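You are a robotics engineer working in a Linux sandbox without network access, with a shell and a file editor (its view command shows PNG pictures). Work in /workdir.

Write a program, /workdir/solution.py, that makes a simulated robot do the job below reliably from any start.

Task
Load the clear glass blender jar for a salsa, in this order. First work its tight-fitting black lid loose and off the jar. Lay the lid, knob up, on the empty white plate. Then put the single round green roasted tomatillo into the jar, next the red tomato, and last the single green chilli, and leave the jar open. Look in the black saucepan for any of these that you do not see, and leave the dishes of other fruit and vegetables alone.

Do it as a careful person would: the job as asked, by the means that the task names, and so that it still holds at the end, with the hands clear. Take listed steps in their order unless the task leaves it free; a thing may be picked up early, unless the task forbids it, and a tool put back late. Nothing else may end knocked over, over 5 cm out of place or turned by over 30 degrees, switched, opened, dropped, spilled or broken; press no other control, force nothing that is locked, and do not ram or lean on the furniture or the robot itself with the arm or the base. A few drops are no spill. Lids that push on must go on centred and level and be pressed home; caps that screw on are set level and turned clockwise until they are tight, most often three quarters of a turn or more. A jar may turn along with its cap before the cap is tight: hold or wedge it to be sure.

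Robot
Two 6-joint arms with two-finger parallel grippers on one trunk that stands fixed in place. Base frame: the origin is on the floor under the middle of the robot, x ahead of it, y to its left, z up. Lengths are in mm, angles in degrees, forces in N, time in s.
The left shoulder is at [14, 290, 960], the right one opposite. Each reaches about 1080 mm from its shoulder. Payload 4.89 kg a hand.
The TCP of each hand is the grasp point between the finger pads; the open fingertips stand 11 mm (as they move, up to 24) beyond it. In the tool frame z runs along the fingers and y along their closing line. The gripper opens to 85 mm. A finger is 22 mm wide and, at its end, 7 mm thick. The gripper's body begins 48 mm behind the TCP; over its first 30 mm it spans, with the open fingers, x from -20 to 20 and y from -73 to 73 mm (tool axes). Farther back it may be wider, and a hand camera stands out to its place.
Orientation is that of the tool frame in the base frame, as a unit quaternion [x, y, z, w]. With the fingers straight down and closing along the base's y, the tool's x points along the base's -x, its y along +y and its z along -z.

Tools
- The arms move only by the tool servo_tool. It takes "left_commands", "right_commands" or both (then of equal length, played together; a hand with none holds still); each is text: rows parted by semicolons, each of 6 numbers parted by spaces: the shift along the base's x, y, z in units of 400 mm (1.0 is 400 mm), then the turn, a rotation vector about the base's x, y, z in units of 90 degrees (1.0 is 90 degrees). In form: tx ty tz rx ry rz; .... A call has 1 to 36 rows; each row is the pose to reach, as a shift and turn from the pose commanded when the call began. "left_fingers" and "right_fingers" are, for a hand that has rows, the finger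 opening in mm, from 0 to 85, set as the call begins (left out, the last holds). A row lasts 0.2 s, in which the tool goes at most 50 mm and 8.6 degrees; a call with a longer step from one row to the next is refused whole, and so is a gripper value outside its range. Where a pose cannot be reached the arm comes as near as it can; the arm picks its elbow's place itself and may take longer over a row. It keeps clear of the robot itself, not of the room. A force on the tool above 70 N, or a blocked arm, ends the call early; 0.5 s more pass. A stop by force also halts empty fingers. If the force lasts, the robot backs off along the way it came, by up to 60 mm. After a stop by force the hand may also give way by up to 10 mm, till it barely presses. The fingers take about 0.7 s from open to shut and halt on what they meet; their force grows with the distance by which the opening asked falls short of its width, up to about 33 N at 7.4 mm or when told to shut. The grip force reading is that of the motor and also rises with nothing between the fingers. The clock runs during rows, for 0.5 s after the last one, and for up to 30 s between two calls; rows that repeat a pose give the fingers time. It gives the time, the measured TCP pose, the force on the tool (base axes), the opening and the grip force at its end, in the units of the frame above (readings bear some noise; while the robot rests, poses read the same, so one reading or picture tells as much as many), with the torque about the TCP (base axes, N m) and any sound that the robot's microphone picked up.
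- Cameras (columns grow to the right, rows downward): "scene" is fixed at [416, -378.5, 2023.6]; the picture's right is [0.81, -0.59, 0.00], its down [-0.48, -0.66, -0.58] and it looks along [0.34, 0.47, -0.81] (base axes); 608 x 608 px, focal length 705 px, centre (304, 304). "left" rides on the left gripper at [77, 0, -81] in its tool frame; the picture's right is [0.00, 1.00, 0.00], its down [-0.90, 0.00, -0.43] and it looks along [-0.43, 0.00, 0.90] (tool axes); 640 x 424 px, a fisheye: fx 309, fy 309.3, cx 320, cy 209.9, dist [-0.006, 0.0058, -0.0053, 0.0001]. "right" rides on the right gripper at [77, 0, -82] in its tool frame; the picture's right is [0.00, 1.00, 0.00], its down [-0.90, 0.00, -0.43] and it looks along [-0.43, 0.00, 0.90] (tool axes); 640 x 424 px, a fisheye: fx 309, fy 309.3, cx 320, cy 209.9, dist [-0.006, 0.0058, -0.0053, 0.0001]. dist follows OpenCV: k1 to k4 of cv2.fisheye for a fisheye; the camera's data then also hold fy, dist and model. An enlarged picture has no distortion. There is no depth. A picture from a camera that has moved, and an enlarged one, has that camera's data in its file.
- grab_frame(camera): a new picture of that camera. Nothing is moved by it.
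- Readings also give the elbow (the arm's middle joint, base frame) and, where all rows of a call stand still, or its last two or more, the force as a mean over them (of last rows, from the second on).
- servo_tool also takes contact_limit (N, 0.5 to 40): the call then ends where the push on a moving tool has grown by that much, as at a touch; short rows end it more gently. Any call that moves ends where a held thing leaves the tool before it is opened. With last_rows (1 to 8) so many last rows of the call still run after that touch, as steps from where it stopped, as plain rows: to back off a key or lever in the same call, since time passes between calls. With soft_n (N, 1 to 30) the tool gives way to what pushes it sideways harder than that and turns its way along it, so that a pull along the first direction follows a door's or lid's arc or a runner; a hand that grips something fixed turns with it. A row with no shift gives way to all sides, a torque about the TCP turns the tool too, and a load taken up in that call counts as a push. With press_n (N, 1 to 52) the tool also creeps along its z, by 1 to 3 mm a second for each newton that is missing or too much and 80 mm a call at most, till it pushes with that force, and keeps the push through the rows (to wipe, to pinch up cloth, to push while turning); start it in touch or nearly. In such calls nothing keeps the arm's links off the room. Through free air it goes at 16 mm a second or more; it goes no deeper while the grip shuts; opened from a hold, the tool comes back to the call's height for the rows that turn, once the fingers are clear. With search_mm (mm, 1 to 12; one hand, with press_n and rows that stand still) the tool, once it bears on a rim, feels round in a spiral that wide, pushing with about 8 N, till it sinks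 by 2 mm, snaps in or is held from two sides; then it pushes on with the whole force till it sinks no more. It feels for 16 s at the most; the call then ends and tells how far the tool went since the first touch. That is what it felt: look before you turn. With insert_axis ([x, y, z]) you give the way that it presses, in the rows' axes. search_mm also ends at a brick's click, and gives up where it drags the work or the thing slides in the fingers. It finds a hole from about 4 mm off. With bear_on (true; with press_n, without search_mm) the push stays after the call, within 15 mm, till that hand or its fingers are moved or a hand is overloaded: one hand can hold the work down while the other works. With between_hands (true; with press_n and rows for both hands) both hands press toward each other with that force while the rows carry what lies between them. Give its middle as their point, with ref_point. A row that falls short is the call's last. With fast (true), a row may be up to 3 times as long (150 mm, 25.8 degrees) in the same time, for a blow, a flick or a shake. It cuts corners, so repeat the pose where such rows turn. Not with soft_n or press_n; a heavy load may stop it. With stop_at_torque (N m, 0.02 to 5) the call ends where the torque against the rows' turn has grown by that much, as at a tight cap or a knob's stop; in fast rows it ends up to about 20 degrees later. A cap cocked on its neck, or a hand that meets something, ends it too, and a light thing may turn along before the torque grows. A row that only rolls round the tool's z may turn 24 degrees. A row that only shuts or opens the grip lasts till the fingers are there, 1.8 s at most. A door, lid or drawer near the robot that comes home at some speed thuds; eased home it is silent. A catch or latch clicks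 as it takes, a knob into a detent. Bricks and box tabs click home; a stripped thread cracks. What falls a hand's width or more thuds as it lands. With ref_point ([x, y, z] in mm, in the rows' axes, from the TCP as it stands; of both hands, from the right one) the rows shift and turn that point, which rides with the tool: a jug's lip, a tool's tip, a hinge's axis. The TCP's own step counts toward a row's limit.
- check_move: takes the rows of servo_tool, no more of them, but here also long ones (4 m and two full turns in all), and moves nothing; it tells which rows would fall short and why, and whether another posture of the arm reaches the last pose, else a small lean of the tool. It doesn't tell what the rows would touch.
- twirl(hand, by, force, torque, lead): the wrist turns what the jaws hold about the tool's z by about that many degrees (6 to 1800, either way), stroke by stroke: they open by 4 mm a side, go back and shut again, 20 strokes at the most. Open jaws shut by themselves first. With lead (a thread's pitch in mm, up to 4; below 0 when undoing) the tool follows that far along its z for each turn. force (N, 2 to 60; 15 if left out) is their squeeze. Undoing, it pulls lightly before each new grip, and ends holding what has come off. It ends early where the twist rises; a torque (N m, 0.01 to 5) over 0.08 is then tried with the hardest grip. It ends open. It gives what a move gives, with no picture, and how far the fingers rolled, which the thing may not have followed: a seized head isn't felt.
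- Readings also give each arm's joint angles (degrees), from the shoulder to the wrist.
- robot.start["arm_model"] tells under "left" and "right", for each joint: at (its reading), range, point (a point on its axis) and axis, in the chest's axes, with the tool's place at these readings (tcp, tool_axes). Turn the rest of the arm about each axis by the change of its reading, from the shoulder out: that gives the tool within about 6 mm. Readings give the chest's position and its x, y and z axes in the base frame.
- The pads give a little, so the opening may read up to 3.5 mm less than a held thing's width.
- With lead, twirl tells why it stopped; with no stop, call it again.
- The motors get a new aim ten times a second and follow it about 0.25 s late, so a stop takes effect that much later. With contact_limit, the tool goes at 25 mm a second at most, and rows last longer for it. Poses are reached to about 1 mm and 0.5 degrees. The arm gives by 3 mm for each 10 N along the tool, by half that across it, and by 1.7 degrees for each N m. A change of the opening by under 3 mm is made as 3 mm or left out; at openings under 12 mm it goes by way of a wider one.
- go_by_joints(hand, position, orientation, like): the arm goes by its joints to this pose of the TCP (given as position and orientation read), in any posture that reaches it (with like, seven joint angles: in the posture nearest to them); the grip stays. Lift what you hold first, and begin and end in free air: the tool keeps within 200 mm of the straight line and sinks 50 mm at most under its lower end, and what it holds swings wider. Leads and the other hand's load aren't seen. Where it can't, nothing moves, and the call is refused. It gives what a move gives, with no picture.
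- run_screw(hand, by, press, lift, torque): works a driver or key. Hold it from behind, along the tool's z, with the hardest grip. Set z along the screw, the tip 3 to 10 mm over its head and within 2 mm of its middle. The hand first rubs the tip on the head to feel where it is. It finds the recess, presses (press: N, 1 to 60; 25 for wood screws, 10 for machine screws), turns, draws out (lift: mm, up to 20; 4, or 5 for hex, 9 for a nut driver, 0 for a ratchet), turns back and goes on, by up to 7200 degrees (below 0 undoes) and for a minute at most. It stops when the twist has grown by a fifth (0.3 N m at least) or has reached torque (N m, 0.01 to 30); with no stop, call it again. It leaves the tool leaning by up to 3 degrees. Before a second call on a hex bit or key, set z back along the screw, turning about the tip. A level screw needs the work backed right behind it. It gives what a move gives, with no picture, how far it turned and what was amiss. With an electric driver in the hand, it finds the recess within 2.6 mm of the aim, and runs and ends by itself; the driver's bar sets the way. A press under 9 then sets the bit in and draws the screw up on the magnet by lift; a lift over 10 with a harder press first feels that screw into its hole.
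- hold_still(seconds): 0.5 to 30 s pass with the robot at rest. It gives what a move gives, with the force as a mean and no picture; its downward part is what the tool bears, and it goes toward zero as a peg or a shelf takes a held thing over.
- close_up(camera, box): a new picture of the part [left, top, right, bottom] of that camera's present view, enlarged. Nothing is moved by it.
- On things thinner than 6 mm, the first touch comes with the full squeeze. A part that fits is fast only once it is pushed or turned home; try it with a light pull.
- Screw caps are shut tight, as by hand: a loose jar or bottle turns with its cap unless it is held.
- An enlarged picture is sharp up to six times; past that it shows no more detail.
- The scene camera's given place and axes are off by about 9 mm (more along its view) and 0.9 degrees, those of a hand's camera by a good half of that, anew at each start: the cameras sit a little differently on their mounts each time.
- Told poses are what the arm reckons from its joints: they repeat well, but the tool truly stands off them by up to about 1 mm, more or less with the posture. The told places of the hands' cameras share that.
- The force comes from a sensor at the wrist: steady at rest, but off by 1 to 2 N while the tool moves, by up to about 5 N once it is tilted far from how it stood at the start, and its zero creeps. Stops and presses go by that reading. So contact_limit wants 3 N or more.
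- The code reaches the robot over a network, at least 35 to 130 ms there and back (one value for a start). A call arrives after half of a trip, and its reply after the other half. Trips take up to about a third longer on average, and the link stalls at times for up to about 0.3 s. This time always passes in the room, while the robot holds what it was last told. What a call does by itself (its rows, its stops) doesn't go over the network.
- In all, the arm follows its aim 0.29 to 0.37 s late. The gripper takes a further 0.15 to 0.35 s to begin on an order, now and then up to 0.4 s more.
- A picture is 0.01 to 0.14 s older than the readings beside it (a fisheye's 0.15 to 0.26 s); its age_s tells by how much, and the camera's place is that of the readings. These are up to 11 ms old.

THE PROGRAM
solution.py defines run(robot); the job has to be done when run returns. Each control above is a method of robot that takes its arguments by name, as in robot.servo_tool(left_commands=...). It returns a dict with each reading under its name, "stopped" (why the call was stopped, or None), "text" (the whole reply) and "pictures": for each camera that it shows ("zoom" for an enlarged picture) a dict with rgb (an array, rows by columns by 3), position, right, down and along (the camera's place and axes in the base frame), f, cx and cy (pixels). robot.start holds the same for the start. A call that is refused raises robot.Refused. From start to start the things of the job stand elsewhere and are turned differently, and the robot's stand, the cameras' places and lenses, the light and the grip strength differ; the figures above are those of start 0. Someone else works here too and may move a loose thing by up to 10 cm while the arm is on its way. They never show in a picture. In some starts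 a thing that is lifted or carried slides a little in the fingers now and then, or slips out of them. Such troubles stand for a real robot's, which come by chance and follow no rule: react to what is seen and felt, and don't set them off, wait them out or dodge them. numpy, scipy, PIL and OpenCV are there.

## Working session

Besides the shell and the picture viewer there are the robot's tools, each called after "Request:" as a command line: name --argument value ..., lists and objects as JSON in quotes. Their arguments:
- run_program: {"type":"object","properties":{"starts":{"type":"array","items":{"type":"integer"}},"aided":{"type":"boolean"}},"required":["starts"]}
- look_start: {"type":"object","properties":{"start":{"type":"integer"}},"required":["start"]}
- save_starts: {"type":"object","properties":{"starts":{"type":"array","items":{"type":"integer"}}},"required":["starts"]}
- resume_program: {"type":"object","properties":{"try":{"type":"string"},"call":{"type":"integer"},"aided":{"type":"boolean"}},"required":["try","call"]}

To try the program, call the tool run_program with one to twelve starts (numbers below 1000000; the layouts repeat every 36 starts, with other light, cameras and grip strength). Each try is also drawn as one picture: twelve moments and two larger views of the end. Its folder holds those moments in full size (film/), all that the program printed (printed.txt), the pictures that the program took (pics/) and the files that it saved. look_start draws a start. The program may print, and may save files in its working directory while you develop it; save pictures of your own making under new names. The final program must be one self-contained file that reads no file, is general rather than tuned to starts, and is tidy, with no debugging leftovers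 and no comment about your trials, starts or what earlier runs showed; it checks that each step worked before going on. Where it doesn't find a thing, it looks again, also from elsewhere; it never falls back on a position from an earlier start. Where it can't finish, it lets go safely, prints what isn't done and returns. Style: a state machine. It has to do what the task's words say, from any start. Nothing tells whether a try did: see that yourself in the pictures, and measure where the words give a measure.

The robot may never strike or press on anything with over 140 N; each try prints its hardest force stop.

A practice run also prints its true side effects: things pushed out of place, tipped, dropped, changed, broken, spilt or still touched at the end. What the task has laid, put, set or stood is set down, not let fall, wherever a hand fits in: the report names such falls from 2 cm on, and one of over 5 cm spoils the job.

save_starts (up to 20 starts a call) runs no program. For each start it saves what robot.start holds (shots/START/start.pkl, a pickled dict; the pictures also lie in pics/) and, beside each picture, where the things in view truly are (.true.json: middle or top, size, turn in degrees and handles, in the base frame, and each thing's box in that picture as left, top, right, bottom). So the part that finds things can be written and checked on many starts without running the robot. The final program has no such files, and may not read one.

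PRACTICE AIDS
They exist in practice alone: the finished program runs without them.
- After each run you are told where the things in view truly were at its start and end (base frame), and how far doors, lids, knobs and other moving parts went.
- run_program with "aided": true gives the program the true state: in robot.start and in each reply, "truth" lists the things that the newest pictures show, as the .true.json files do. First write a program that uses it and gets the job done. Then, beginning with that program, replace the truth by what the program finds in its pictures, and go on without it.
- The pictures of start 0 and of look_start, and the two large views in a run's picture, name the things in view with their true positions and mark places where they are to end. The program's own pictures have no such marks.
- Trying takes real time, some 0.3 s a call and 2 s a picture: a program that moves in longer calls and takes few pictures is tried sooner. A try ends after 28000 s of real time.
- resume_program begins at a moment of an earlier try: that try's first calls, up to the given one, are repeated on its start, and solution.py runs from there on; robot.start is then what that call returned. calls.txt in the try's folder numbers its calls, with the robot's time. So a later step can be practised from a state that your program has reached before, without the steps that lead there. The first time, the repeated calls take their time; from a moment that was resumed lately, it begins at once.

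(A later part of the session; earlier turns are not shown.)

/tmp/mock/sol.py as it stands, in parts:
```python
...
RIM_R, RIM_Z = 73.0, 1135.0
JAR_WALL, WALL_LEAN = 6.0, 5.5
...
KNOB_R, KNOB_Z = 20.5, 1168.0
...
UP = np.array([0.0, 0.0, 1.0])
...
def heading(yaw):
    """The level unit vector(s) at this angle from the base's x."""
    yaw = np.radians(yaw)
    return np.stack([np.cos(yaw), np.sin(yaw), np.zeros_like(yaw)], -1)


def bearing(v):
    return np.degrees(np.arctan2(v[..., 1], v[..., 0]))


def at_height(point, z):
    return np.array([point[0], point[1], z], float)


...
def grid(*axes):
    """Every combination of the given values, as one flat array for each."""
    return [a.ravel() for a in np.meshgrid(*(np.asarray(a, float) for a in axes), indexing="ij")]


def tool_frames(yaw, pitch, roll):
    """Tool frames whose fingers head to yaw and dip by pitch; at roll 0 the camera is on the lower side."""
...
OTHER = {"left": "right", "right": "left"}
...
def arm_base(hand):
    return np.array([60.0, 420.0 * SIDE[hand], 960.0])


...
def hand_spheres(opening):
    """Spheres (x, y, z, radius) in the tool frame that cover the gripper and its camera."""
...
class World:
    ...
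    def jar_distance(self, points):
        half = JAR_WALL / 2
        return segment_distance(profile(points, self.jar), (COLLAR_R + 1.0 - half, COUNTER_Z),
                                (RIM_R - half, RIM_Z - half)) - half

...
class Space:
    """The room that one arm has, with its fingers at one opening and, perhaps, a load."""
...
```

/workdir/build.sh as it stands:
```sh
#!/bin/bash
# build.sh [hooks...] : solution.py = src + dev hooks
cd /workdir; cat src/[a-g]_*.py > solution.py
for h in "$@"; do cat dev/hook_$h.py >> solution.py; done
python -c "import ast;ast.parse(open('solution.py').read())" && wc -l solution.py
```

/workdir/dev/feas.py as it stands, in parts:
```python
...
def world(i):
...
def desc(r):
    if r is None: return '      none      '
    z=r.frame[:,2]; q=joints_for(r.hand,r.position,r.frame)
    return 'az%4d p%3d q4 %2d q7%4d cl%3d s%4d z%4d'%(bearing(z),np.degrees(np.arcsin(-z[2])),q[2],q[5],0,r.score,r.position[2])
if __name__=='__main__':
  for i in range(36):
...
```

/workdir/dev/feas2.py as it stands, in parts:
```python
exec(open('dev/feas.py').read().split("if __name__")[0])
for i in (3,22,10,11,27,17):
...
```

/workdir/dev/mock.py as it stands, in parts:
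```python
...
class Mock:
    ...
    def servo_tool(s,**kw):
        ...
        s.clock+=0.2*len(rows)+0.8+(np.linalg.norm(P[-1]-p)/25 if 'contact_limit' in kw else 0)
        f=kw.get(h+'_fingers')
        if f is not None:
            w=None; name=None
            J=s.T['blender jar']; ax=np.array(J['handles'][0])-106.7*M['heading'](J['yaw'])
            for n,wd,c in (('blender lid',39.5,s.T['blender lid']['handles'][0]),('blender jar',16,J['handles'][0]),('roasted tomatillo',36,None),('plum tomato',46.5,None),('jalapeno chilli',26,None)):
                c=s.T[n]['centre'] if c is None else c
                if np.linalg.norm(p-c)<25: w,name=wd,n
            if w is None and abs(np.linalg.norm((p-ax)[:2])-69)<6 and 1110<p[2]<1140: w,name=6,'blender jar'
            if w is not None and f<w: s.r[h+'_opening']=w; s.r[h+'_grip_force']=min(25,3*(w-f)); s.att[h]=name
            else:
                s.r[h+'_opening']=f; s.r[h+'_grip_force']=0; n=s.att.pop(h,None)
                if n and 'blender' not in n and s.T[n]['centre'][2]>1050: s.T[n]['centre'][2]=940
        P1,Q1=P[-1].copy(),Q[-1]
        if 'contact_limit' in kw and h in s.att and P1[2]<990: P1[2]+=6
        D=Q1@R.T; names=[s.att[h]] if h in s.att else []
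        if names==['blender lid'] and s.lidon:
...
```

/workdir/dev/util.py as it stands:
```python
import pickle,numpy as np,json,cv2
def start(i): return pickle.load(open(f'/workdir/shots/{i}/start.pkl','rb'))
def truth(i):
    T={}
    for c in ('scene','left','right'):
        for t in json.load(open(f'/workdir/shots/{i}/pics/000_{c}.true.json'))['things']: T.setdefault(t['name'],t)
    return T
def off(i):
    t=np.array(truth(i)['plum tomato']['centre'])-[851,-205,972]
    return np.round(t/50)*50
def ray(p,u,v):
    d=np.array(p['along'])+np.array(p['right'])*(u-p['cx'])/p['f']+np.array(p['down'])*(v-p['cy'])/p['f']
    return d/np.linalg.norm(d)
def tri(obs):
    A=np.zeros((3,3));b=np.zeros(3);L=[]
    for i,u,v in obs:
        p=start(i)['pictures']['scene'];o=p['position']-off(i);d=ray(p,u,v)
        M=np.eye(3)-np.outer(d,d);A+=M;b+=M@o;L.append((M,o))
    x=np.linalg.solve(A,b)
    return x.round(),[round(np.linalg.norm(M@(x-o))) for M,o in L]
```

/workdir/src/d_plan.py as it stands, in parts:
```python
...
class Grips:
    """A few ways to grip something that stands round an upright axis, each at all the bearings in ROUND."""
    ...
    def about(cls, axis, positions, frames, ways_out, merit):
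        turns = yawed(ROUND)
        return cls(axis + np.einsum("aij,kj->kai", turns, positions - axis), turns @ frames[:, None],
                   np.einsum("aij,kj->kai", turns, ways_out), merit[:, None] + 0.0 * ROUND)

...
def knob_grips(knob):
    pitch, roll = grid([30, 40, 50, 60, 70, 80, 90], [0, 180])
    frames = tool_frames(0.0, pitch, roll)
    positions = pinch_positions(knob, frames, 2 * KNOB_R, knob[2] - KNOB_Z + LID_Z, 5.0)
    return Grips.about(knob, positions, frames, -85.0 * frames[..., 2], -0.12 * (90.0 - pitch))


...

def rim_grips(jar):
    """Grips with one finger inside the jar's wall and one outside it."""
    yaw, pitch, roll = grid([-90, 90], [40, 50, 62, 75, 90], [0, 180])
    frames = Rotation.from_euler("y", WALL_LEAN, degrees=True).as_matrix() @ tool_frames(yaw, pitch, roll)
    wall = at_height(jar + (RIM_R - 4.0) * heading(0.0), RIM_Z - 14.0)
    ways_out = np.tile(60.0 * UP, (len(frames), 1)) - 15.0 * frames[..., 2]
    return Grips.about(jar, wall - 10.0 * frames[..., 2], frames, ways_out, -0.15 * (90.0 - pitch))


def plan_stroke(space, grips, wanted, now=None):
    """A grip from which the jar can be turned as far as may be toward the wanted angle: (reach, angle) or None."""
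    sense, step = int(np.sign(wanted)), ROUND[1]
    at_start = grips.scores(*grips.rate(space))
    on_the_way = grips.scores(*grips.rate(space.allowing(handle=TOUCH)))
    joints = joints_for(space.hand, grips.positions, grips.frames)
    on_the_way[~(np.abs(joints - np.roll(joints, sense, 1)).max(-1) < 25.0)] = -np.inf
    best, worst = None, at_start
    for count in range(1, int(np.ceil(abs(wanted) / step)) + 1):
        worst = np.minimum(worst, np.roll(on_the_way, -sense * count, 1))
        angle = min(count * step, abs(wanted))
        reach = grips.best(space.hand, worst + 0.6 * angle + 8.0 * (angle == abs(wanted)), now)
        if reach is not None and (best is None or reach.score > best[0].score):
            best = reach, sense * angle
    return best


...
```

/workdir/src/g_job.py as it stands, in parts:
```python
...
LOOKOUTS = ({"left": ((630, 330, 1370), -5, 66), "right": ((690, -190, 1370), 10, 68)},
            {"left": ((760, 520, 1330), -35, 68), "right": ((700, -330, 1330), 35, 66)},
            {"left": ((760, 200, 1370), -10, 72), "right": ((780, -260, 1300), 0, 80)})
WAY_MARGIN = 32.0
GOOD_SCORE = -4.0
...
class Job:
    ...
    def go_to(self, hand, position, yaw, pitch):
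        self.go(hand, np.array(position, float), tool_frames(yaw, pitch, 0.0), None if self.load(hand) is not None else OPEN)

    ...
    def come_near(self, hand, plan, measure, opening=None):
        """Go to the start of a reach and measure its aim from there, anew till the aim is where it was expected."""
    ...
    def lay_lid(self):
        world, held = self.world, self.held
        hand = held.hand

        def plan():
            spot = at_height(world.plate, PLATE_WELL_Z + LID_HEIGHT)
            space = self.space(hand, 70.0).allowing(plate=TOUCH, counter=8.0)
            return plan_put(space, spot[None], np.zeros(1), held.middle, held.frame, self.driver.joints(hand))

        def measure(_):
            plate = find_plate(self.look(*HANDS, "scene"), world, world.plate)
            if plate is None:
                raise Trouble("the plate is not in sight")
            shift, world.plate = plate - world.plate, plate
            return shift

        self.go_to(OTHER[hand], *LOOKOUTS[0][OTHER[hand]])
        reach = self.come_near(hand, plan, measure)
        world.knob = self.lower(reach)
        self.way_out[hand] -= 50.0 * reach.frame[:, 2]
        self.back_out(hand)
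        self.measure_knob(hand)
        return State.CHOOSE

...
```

```bash
cd /workdir && python - <<'E'
s=open('src/d_plan.py').read()
a=s.index('def rim_grips'); b=s.index('def plan_stroke')
s=s[:a]+'''def rim_grips(jar):
    """Grips with one finger inside the jar's wall and one outside it."""
    yaw, pitch, roll = grid([-90, 90], [28, 36, 45, 56, 70, 90], [0, 180])
    frames = Rotation.from_euler("y", WALL_LEAN, degrees=True).as_matrix() @ tool_frames(yaw, pitch, roll)
    depth = np.interp(pitch, [28.0, 56.0], [3.0, 14.0])
    wall = at_height(jar + (RIM_R - 3.5) * heading(0.0), RIM_Z) - depth[:, None] * UP
    ways_out = (depth + 14.0)[:, None] * UP - 32.0 * frames[..., 2]
    return Grips.about(jar, wall - 10.0 * frames[..., 2], frames, ways_out, -0.15 * (90.0 - pitch))


'''+s[b:]
open('src/d_plan.py','w').write(s)
E
cat > dev/feas3.py <<'E'
exec(open('dev/feas.py').read().split("if __name__")[0])
for i in (0,6,16,24,26,34,13):
    w=world(i); w.knob=at_height(w.plate,950); w.handle=bearing(arm_base('right')-w.jar); w.jar[2]=900
    for want in (-140,140):
        r=plan_stroke(Space(w,'left',36.),rim_grips(w.jar),want)
        k=plan_stroke(Space(replace(w,knob=at_height(w.jar,KNOB_Z)),'left',85.,allow={'lid':10}),knob_grips(at_height(w.jar,KNOB_Z)),want)
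        print(i,want,r and (desc(r[0]),r[1]),'| knob',k and (desc(k[0]),k[1]))
E
python dev/feas3.py
```

```text
0 -140 None | knob ('az  10 p 29 q4 19 q7  13 cl  0 s  35 z1174', np.float64(-60.0))
0 140 None | knob ('az -50 p 29 q4 20 q7 -29 cl  0 s  35 z1174', np.float64(60.0))
6 -140 ('az  41 p 55 q4 33 q7  57 cl  0 s  38 z1129', np.float64(-70.0)) | knob ('az  40 p 29 q4 20 q7  38 cl  0 s  66 z1174', np.float64(-110.0))
6 140 ('az -28 p 55 q4 27 q7 -15 cl  0 s  38 z1129', np.float64(70.0)) | knob ('az -69 p 29 q4 23 q7 -64 cl  0 s  66 z1174', np.float64(110.0))
16 -140 ('az  36 p 55 q4 34 q7  65 cl  0 s  44 z1129', np.float64(-80.0)) | knob ('az  29 p 29 q4 27 q7  39 cl  0 s  70 z1174', np.float64(-110.0))
16 140 ('az -43 p 55 q4 30 q7 -19 cl  0 s  44 z1129', np.float64(80.0)) | knob ('az -80 p 29 q4 33 q7 -63 cl  0 s  70 z1174', np.float64(110.0))
24 -140 ('az  46 p 55 q4 36 q7  77 cl  0 s  57 z1129', np.float64(-100.0)) | knob ('az  35 p 29 q4 35 q7  45 cl  0 s  78 z1174', np.float64(-120.0))
24 140 ('az -53 p 55 q4 32 q7 -31 cl  0 s  57 z1129', np.float64(100.0)) | knob ('az -85 p 29 q4 36 q7 -75 cl  0 s  78 z1174', np.float64(120.0))
26 -140 ('az  46 p 55 q4 31 q7  68 cl  0 s  44 z1129', np.float64(-85.0)) | knob ('az  35 p 29 q4 30 q7  36 cl  0 s  71 z1174', np.float64(-110.0))
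26 140 ('az -38 p 55 q4 28 q7 -22 cl  0 s  44 z1129', np.float64(85.0)) | knob ('az -75 p 29 q4 29 q7 -67 cl  0 s  71 z1174', np.float64(110.0))
34 -140 ('az  51 p 55 q4 37 q7  81 cl  0 s  60 z1129', np.float64(-110.0)) | knob ('az  40 p 29 q4 35 q7  49 cl  0 s  81 z1174', np.float64(-125.0))
34 140 ('az -58 p 55 q4 28 q7 -39 cl  0 s  60 z1129', np.float64(110.0)) | knob ('az -85 p 29 q4 36 q7 -80 cl  0 s  81 z1174', np.float64(125.0))
13 -140 ('az  56 p 55 q4 41 q7  87 cl  0 s  69 z1129', np.float64(-120.0)) | knob ('az  49 p 29 q4 31 q7  66 cl  0 s  92 z1174', np.float64(-140.0))
13 140 ('az -63 p 55 q4 33 q7 -46 cl  0 s  69 z1129', np.float64(120.0)) | knob ('az -90 p 29 q4 35 q7 -92 cl  0 s  92 z1174', np.float64(140.0))
```

```bash
cd /workdir && cat > dev/feas4.py <<'E'
exec(open('dev/feas.py').read().split("if __name__")[0])
w=world(7); w.knob=None; w.handle=0; w.jar[2]=900
g=rim_grips(w.jar)
for op in (36,30):
  hs=hand_spheres(op)
  for k in range(0,12):
    p,R=g.positions[k,0],g.frames[k,0]
    out=[]
    for s in (0,.3,.65,1):
        m=p+g.ways_out[k,0]*s+hs[:,:3]@R.T; d=w.jar_distance(m)-hs[:,3]; j=d.argmin(); out.append((round(d[j],1),hs[j].round().tolist()))
    print(op,k,round(np.degrees(np.arcsin(-R[2,2]))),out)
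E
python dev/feas4.py | sed 's/np.float64//g'
```

```text
36 0 28 [((1.8), [12.0, -23.0, -24.0, 8.0]), ((6.3), [12.0, -23.0, -24.0, 8.0]), ((16.2), [8.0, 22.0, 20.0, 4.0]), ((21.3), [8.0, -22.0, 20.0, 4.0])]
36 1 28 [((1.8), [-12.0, 23.0, -24.0, 8.0]), ((6.3), [-12.0, 23.0, -24.0, 8.0]), ((16.2), [-8.0, -22.0, 20.0, 4.0]), ((21.3), [-8.0, 22.0, 20.0, 4.0])]
36 2 36 [((3.0), [12.0, -23.0, -24.0, 8.0]), ((10.2), [12.0, -23.0, -24.0, 8.0]), ((16.7), [8.0, 22.0, 20.0, 4.0]), ((24.0), [8.0, -22.0, 20.0, 4.0])]
36 3 36 [((3.0), [-12.0, 23.0, -24.0, 8.0]), ((10.2), [-12.0, 23.0, -24.0, 8.0]), ((16.7), [-8.0, -22.0, 20.0, 4.0]), ((24.0), [-8.0, 22.0, 20.0, 4.0])]
36 4 45 [((4.7), [12.0, -23.0, -24.0, 8.0]), ((13.8), [8.0, -22.0, 9.0, 4.0]), ((17.2), [8.0, -22.0, 20.0, 4.0]), ((27.0), [8.0, -22.0, 20.0, 4.0])]
36 5 45 [((4.7), [-12.0, 23.0, -24.0, 8.0]), ((13.8), [-8.0, 22.0, 9.0, 4.0]), ((17.2), [-8.0, 22.0, 20.0, 4.0]), ((27.0), [-8.0, 22.0, 20.0, 4.0])]
36 6 56 [((6.8), [12.0, -23.0, -24.0, 8.0]), ((13.6), [8.0, -22.0, 9.0, 4.0]), ((17.7), [8.0, 22.0, 20.0, 4.0]), ((30.7), [8.0, -22.0, 20.0, 4.0])]
36 7 56 [((6.8), [-12.0, 23.0, -24.0, 8.0]), ((13.6), [-8.0, 22.0, 9.0, 4.0]), ((17.7), [-8.0, -22.0, 20.0, 4.0]), ((30.7), [-8.0, 22.0, 20.0, 4.0])]
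36 8 69 [((12.9), [8.0, -22.0, -2.0, 4.0]), ((14.4), [8.0, -22.0, 9.0, 4.0]), ((19.0), [8.0, 22.0, 20.0, 4.0]), ((34.2), [8.0, 22.0, 20.0, 4.0])]
36 9 69 [((12.9), [-8.0, 22.0, -2.0, 4.0]), ((14.4), [-8.0, 22.0, 9.0, 4.0]), ((19.0), [-8.0, -22.0, 20.0, 4.0]), ((34.2), [-8.0, -22.0, 20.0, 4.0])]
36 10 85 [((13.5), [-8.0, -22.0, 20.0, 4.0]), ((14.4), [-8.0, -22.0, 20.0, 4.0]), ((20.8), [-8.0, 22.0, 20.0, 4.0]), ((37.1), [-8.0, 22.0, 20.0, 4.0])]
36 11 85 [((13.5), [-8.0, 22.0, 20.0, 4.0]), ((14.4), [-8.0, 22.0, 20.0, 4.0]), ((20.8), [-8.0, -22.0, 20.0, 4.0]), ((37.1), [-8.0, -22.0, 20.0, 4.0])]
30 0 28 [((-0.2), [12.0, -20.0, -23.0, 8.0]), ((5.3), [12.0, -20.0, -23.0, 8.0]), ((13.4), [8.0, 18.0, 20.0, 4.0]), ((19.5), [8.0, -18.0, 20.0, 4.0])]
30 1 28 [((-0.2), [-12.0, 20.0, -23.0, 8.0]), ((5.3), [-12.0, 20.0, -23.0, 8.0]), ((13.4), [-8.0, -18.0, 20.0, 4.0]), ((19.5), [-8.0, 18.0, 20.0, 4.0])]
30 2 36 [((1.0), [12.0, -20.0, -23.0, 8.0]), ((9.1), [12.0, -20.0, -23.0, 8.0]), ((13.8), [8.0, 18.0, 20.0, 4.0]), ((22.2), [8.0, -18.0, 20.0, 4.0])]
30 3 36 [((1.0), [-12.0, 20.0, -23.0, 8.0]), ((9.1), [-12.0, 20.0, -23.0, 8.0]), ((13.8), [-8.0, -18.0, 20.0, 4.0]), ((22.2), [-8.0, 18.0, 20.0, 4.0])]
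30 4 45 [((2.6), [12.0, -20.0, -23.0, 8.0]), ((10.9), [8.0, -18.0, 10.0, 4.0]), ((14.3), [8.0, 18.0, 20.0, 4.0]), ((25.2), [8.0, -18.0, 20.0, 4.0])]
30 5 45 [((2.6), [-12.0, 20.0, -23.0, 8.0]), ((10.9), [-8.0, 18.0, 10.0, 4.0]), ((14.3), [-8.0, -18.0, 20.0, 4.0]), ((25.2), [-8.0, 18.0, 20.0, 4.0])]
30 6 56 [((4.6), [12.0, -20.0, -23.0, 8.0]), ((10.7), [8.0, -18.0, 10.0, 4.0]), ((14.8), [8.0, 18.0, 20.0, 4.0]), ((28.8), [8.0, -18.0, 20.0, 4.0])]
30 7 56 [((4.6), [-12.0, 20.0, -23.0, 8.0]), ((10.7), [-8.0, 18.0, 10.0, 4.0]), ((14.8), [-8.0, -18.0, 20.0, 4.0]), ((28.8), [-8.0, 18.0, 20.0, 4.0])]
30 8 69 [((10.0), [8.0, -18.0, -1.0, 4.0]), ((11.4), [8.0, -18.0, 10.0, 4.0]), ((16.3), [8.0, 18.0, 20.0, 4.0]), ((32.3), [8.0, 18.0, 20.0, 4.0])]
30 9 69 [((10.0), [-8.0, 18.0, -1.0, 4.0]), ((11.4), [-8.0, 18.0, 10.0, 4.0]), ((16.3), [-8.0, -18.0, 20.0, 4.0]), ((32.3), [-8.0, -18.0, 20.0, 4.0])]
30 10 85 [((10.5), [-8.0, -18.0, 20.0, 4.0]), ((11.4), [-8.0, -18.0, 20.0, 4.0]), ((18.2), [-8.0, 18.0, 20.0, 4.0]), ((35.3), [-8.0, 18.0, 20.0, 4.0])]
30 11 85 [((10.5), [-8.0, 18.0, 20.0, 4.0]), ((11.4), [-8.0, 18.0, 20.0, 4.0]), ((18.2), [-8.0, -18.0, 20.0, 4.0]), ((35.3), [-8.0, -18.0, 20.0, 4.0])]
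```

```bash
cd /workdir && python - <<'E'
s=open('src/d_plan.py').read()
a=s.index('def rim_grips'); b=s.index('def plan_stroke')
s=s[:a]+'''def rim_grips(jar):
    """Grips with one finger inside the jar's wall and one outside it, as deep as the fingers' links allow."""
    yaw, pitch, roll = grid([-90, 90], [35, 43, 52, 62, 75, 90], [0, 180])
    frames = Rotation.from_euler("y", WALL_LEAN, degrees=True).as_matrix() @ tool_frames(yaw, pitch, roll)
    sin, cos = np.sin(np.radians(pitch))[:, None], np.cos(np.radians(pitch))[:, None]
    wall = at_height(jar + (RIM_R - 3.0) * heading(0.0), RIM_Z)
    positions = (wall + np.maximum(10.0 + 12.0 * cos - 23.0 * sin, -2.0) * UP
                 - np.maximum(24.0 * cos - 11.0 * sin - 3.0, 0.0) * heading(yaw))
    return Grips.about(jar, positions, frames, 24.0 * sin * UP - 32.0 * frames[..., 2], -0.3 * (90.0 - pitch))


'''+s[b:]
open('src/d_plan.py','w').write(s)
s=open('src/g_job.py').read()
s=s.replace('''        self.go_to(OTHER[hand], *LOOKOUTS[0][OTHER[hand]])
        reach = self.come_near(hand, plan, measure)
''','''        reach = self.come_near(hand, plan, measure)
''').replace('''        def measure(_):
            plate''','''        def measure(_):
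            self.go_to(OTHER[hand], *PLATE_LOOKOUT)
            plate''')
s=s.replace('WAY_MARGIN = 32.0','PLATE_LOOKOUT = ((620, -20, 1370), 60, 72)\nWAY_MARGIN = 32.0')
open('src/g_job.py','w').write(s)
E
python dev/feas3.py | sed 's/np.float64//g'; python dev/mock.py 0 6 29
```

```text
0 -140 ('az  36 p 34 q4 23 q7  45 cl  0 s  28 z1141', (-70.0)) | knob ('az  10 p 29 q4 19 q7  13 cl  0 s  35 z1174', (-60.0))
0 140 ('az -33 p 34 q4 24 q7 -13 cl  0 s  28 z1141', (70.0)) | knob ('az -50 p 29 q4 20 q7 -29 cl  0 s  35 z1174', (60.0))
6 -140 ('az  56 p 34 q4 33 q7  69 cl  0 s  52 z1141', (-105.0)) | knob ('az  40 p 29 q4 20 q7  38 cl  0 s  66 z1174', (-110.0))
6 140 ('az -48 p 34 q4 31 q7 -33 cl  0 s  52 z1141', (105.0)) | knob ('az -69 p 29 q4 23 q7 -64 cl  0 s  66 z1174', (110.0))
16 -140 ('az  46 p 34 q4 37 q7  71 cl  0 s  56 z1141', (-110.0)) | knob ('az  29 p 29 q4 27 q7  39 cl  0 s  70 z1174', (-110.0))
16 140 ('az -63 p 34 q4 32 q7 -38 cl  0 s  56 z1141', (110.0)) | knob ('az -80 p 29 q4 33 q7 -63 cl  0 s  70 z1174', (110.0))
24 -140 ('az  56 p 34 q4 33 q7  89 cl  0 s  64 z1141', (-130.0)) | knob ('az  35 p 29 q4 35 q7  45 cl  0 s  78 z1174', (-120.0))
24 140 ('az -73 p 34 q4 29 q7 -53 cl  0 s  64 z1141', (130.0)) | knob ('az -85 p 29 q4 36 q7 -75 cl  0 s  78 z1174', (120.0))
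26 -140 ('az  56 p 34 q4 33 q7  76 cl  0 s  57 z1141', (-115.0)) | knob ('az  35 p 29 q4 30 q7  36 cl  0 s  71 z1174', (-110.0))
26 140 ('az -58 p 34 q4 29 q7 -41 cl  0 s  57 z1141', (115.0)) | knob ('az -75 p 29 q4 29 q7 -67 cl  0 s  71 z1174', (110.0))
34 -140 ('az  56 p 34 q4 41 q7  85 cl  0 s  66 z1141', (-130.0)) | knob ('az  40 p 29 q4 35 q7  49 cl  0 s  81 z1174', (-125.0))
34 140 ('az -73 p 34 q4 29 q7 -57 cl  0 s  66 z1141', (130.0)) | knob ('az -85 p 29 q4 36 q7 -80 cl  0 s  81 z1174', (125.0))
13 -140 ('az  61 p 34 q4 42 q7  94 cl  0 s  80 z1141', (-140.0)) | knob ('az  49 p 29 q4 31 q7  66 cl  0 s  92 z1174', (-140.0))
13 140 ('az -78 p 34 q4 31 q7 -66 cl  0 s  80 z1141', (140.0)) | knob ('az -90 p 29 q4 35 q7 -92 cl  0 s  92 z1174', (140.0))
0 survey turn_jar turn_jar pull_lid lay_lid pick deliver pick deliver set_down pick deliver pick deliver turn_back recover survey turn_back recover survey turn_back recover survey turn_back recover survey turn_back recover survey turn_back recover survey turn_ba
     / Could not turn the jar back: the fingers missed the jar's wall. / Could not turn the jar back: the fingers missed the jar's wall. / Could not turn the jar back: the fingers missed the jar's wall. / Could not turn the jar back: the fingers missed the jar's wall. / The jar is loaded and open. / END clock 406 calls 232 cpu 9 troubles 0
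6 survey turn_jar pull_lid lay_lid pick deliver set_down pick deliver pick deliver set_down pick deliver pick deliver turn_back recover survey turn_back recover survey turn_back recover survey turn_back recover survey turn_back recover survey turn_back recover s
     / Could not turn the jar back: the fingers missed the jar's wall. / Could not turn the jar back: the fingers missed the jar's wall. / Could not turn the jar back: the fingers missed the jar's wall. / Could not turn the jar back: the fingers missed the jar's wall. / The jar is loaded and open. / END clock 413 calls 238 cpu 14 troubles 0
29 survey pull_lid lay_lid pick deliver pick deliver pick deliver check
     / The jar is loaded and open. / END clock 143 calls 79 cpu 12 troubles 0
```

```bash
cd /workdir && sed -i 's/1110<p\[2\]<1140/1110<p[2]<1146/; s/-69)<6/-70)<7/' dev/mock.py && sed -i 's/worst + 0.6 \* angle + 8.0/worst + 0.35 * angle + 6.0/; s/-85.0 \* frames\[..., 2\], -0.12 \* (90.0 - pitch)/-85.0 * frames[..., 2], -0.2 * (90.0 - pitch)/' src/d_plan.py && python dev/mock.py 0 6 26 && ./build.sh log truth
```

```text
0 survey turn_jar turn_jar pull_lid lay_lid pick deliver pick deliver set_down pick deliver pick deliver turn_back turn_back check
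     / The jar is loaded and open. / END clock 231 calls 126 cpu 7 troubles 0
6 survey turn_jar pull_lid lay_lid pick deliver set_down pick deliver pick deliver set_down pick deliver pick deliver turn_back check
     / The jar is loaded and open. / END clock 236 calls 124 cpu 9 troubles 0
26 survey turn_jar pull_lid lay_lid pick deliver pick deliver pick deliver turn_back turn_back check
     / The jar is loaded and open. / END clock 192 calls 104 cpu 7 troubles 0
1441 solution.py
```

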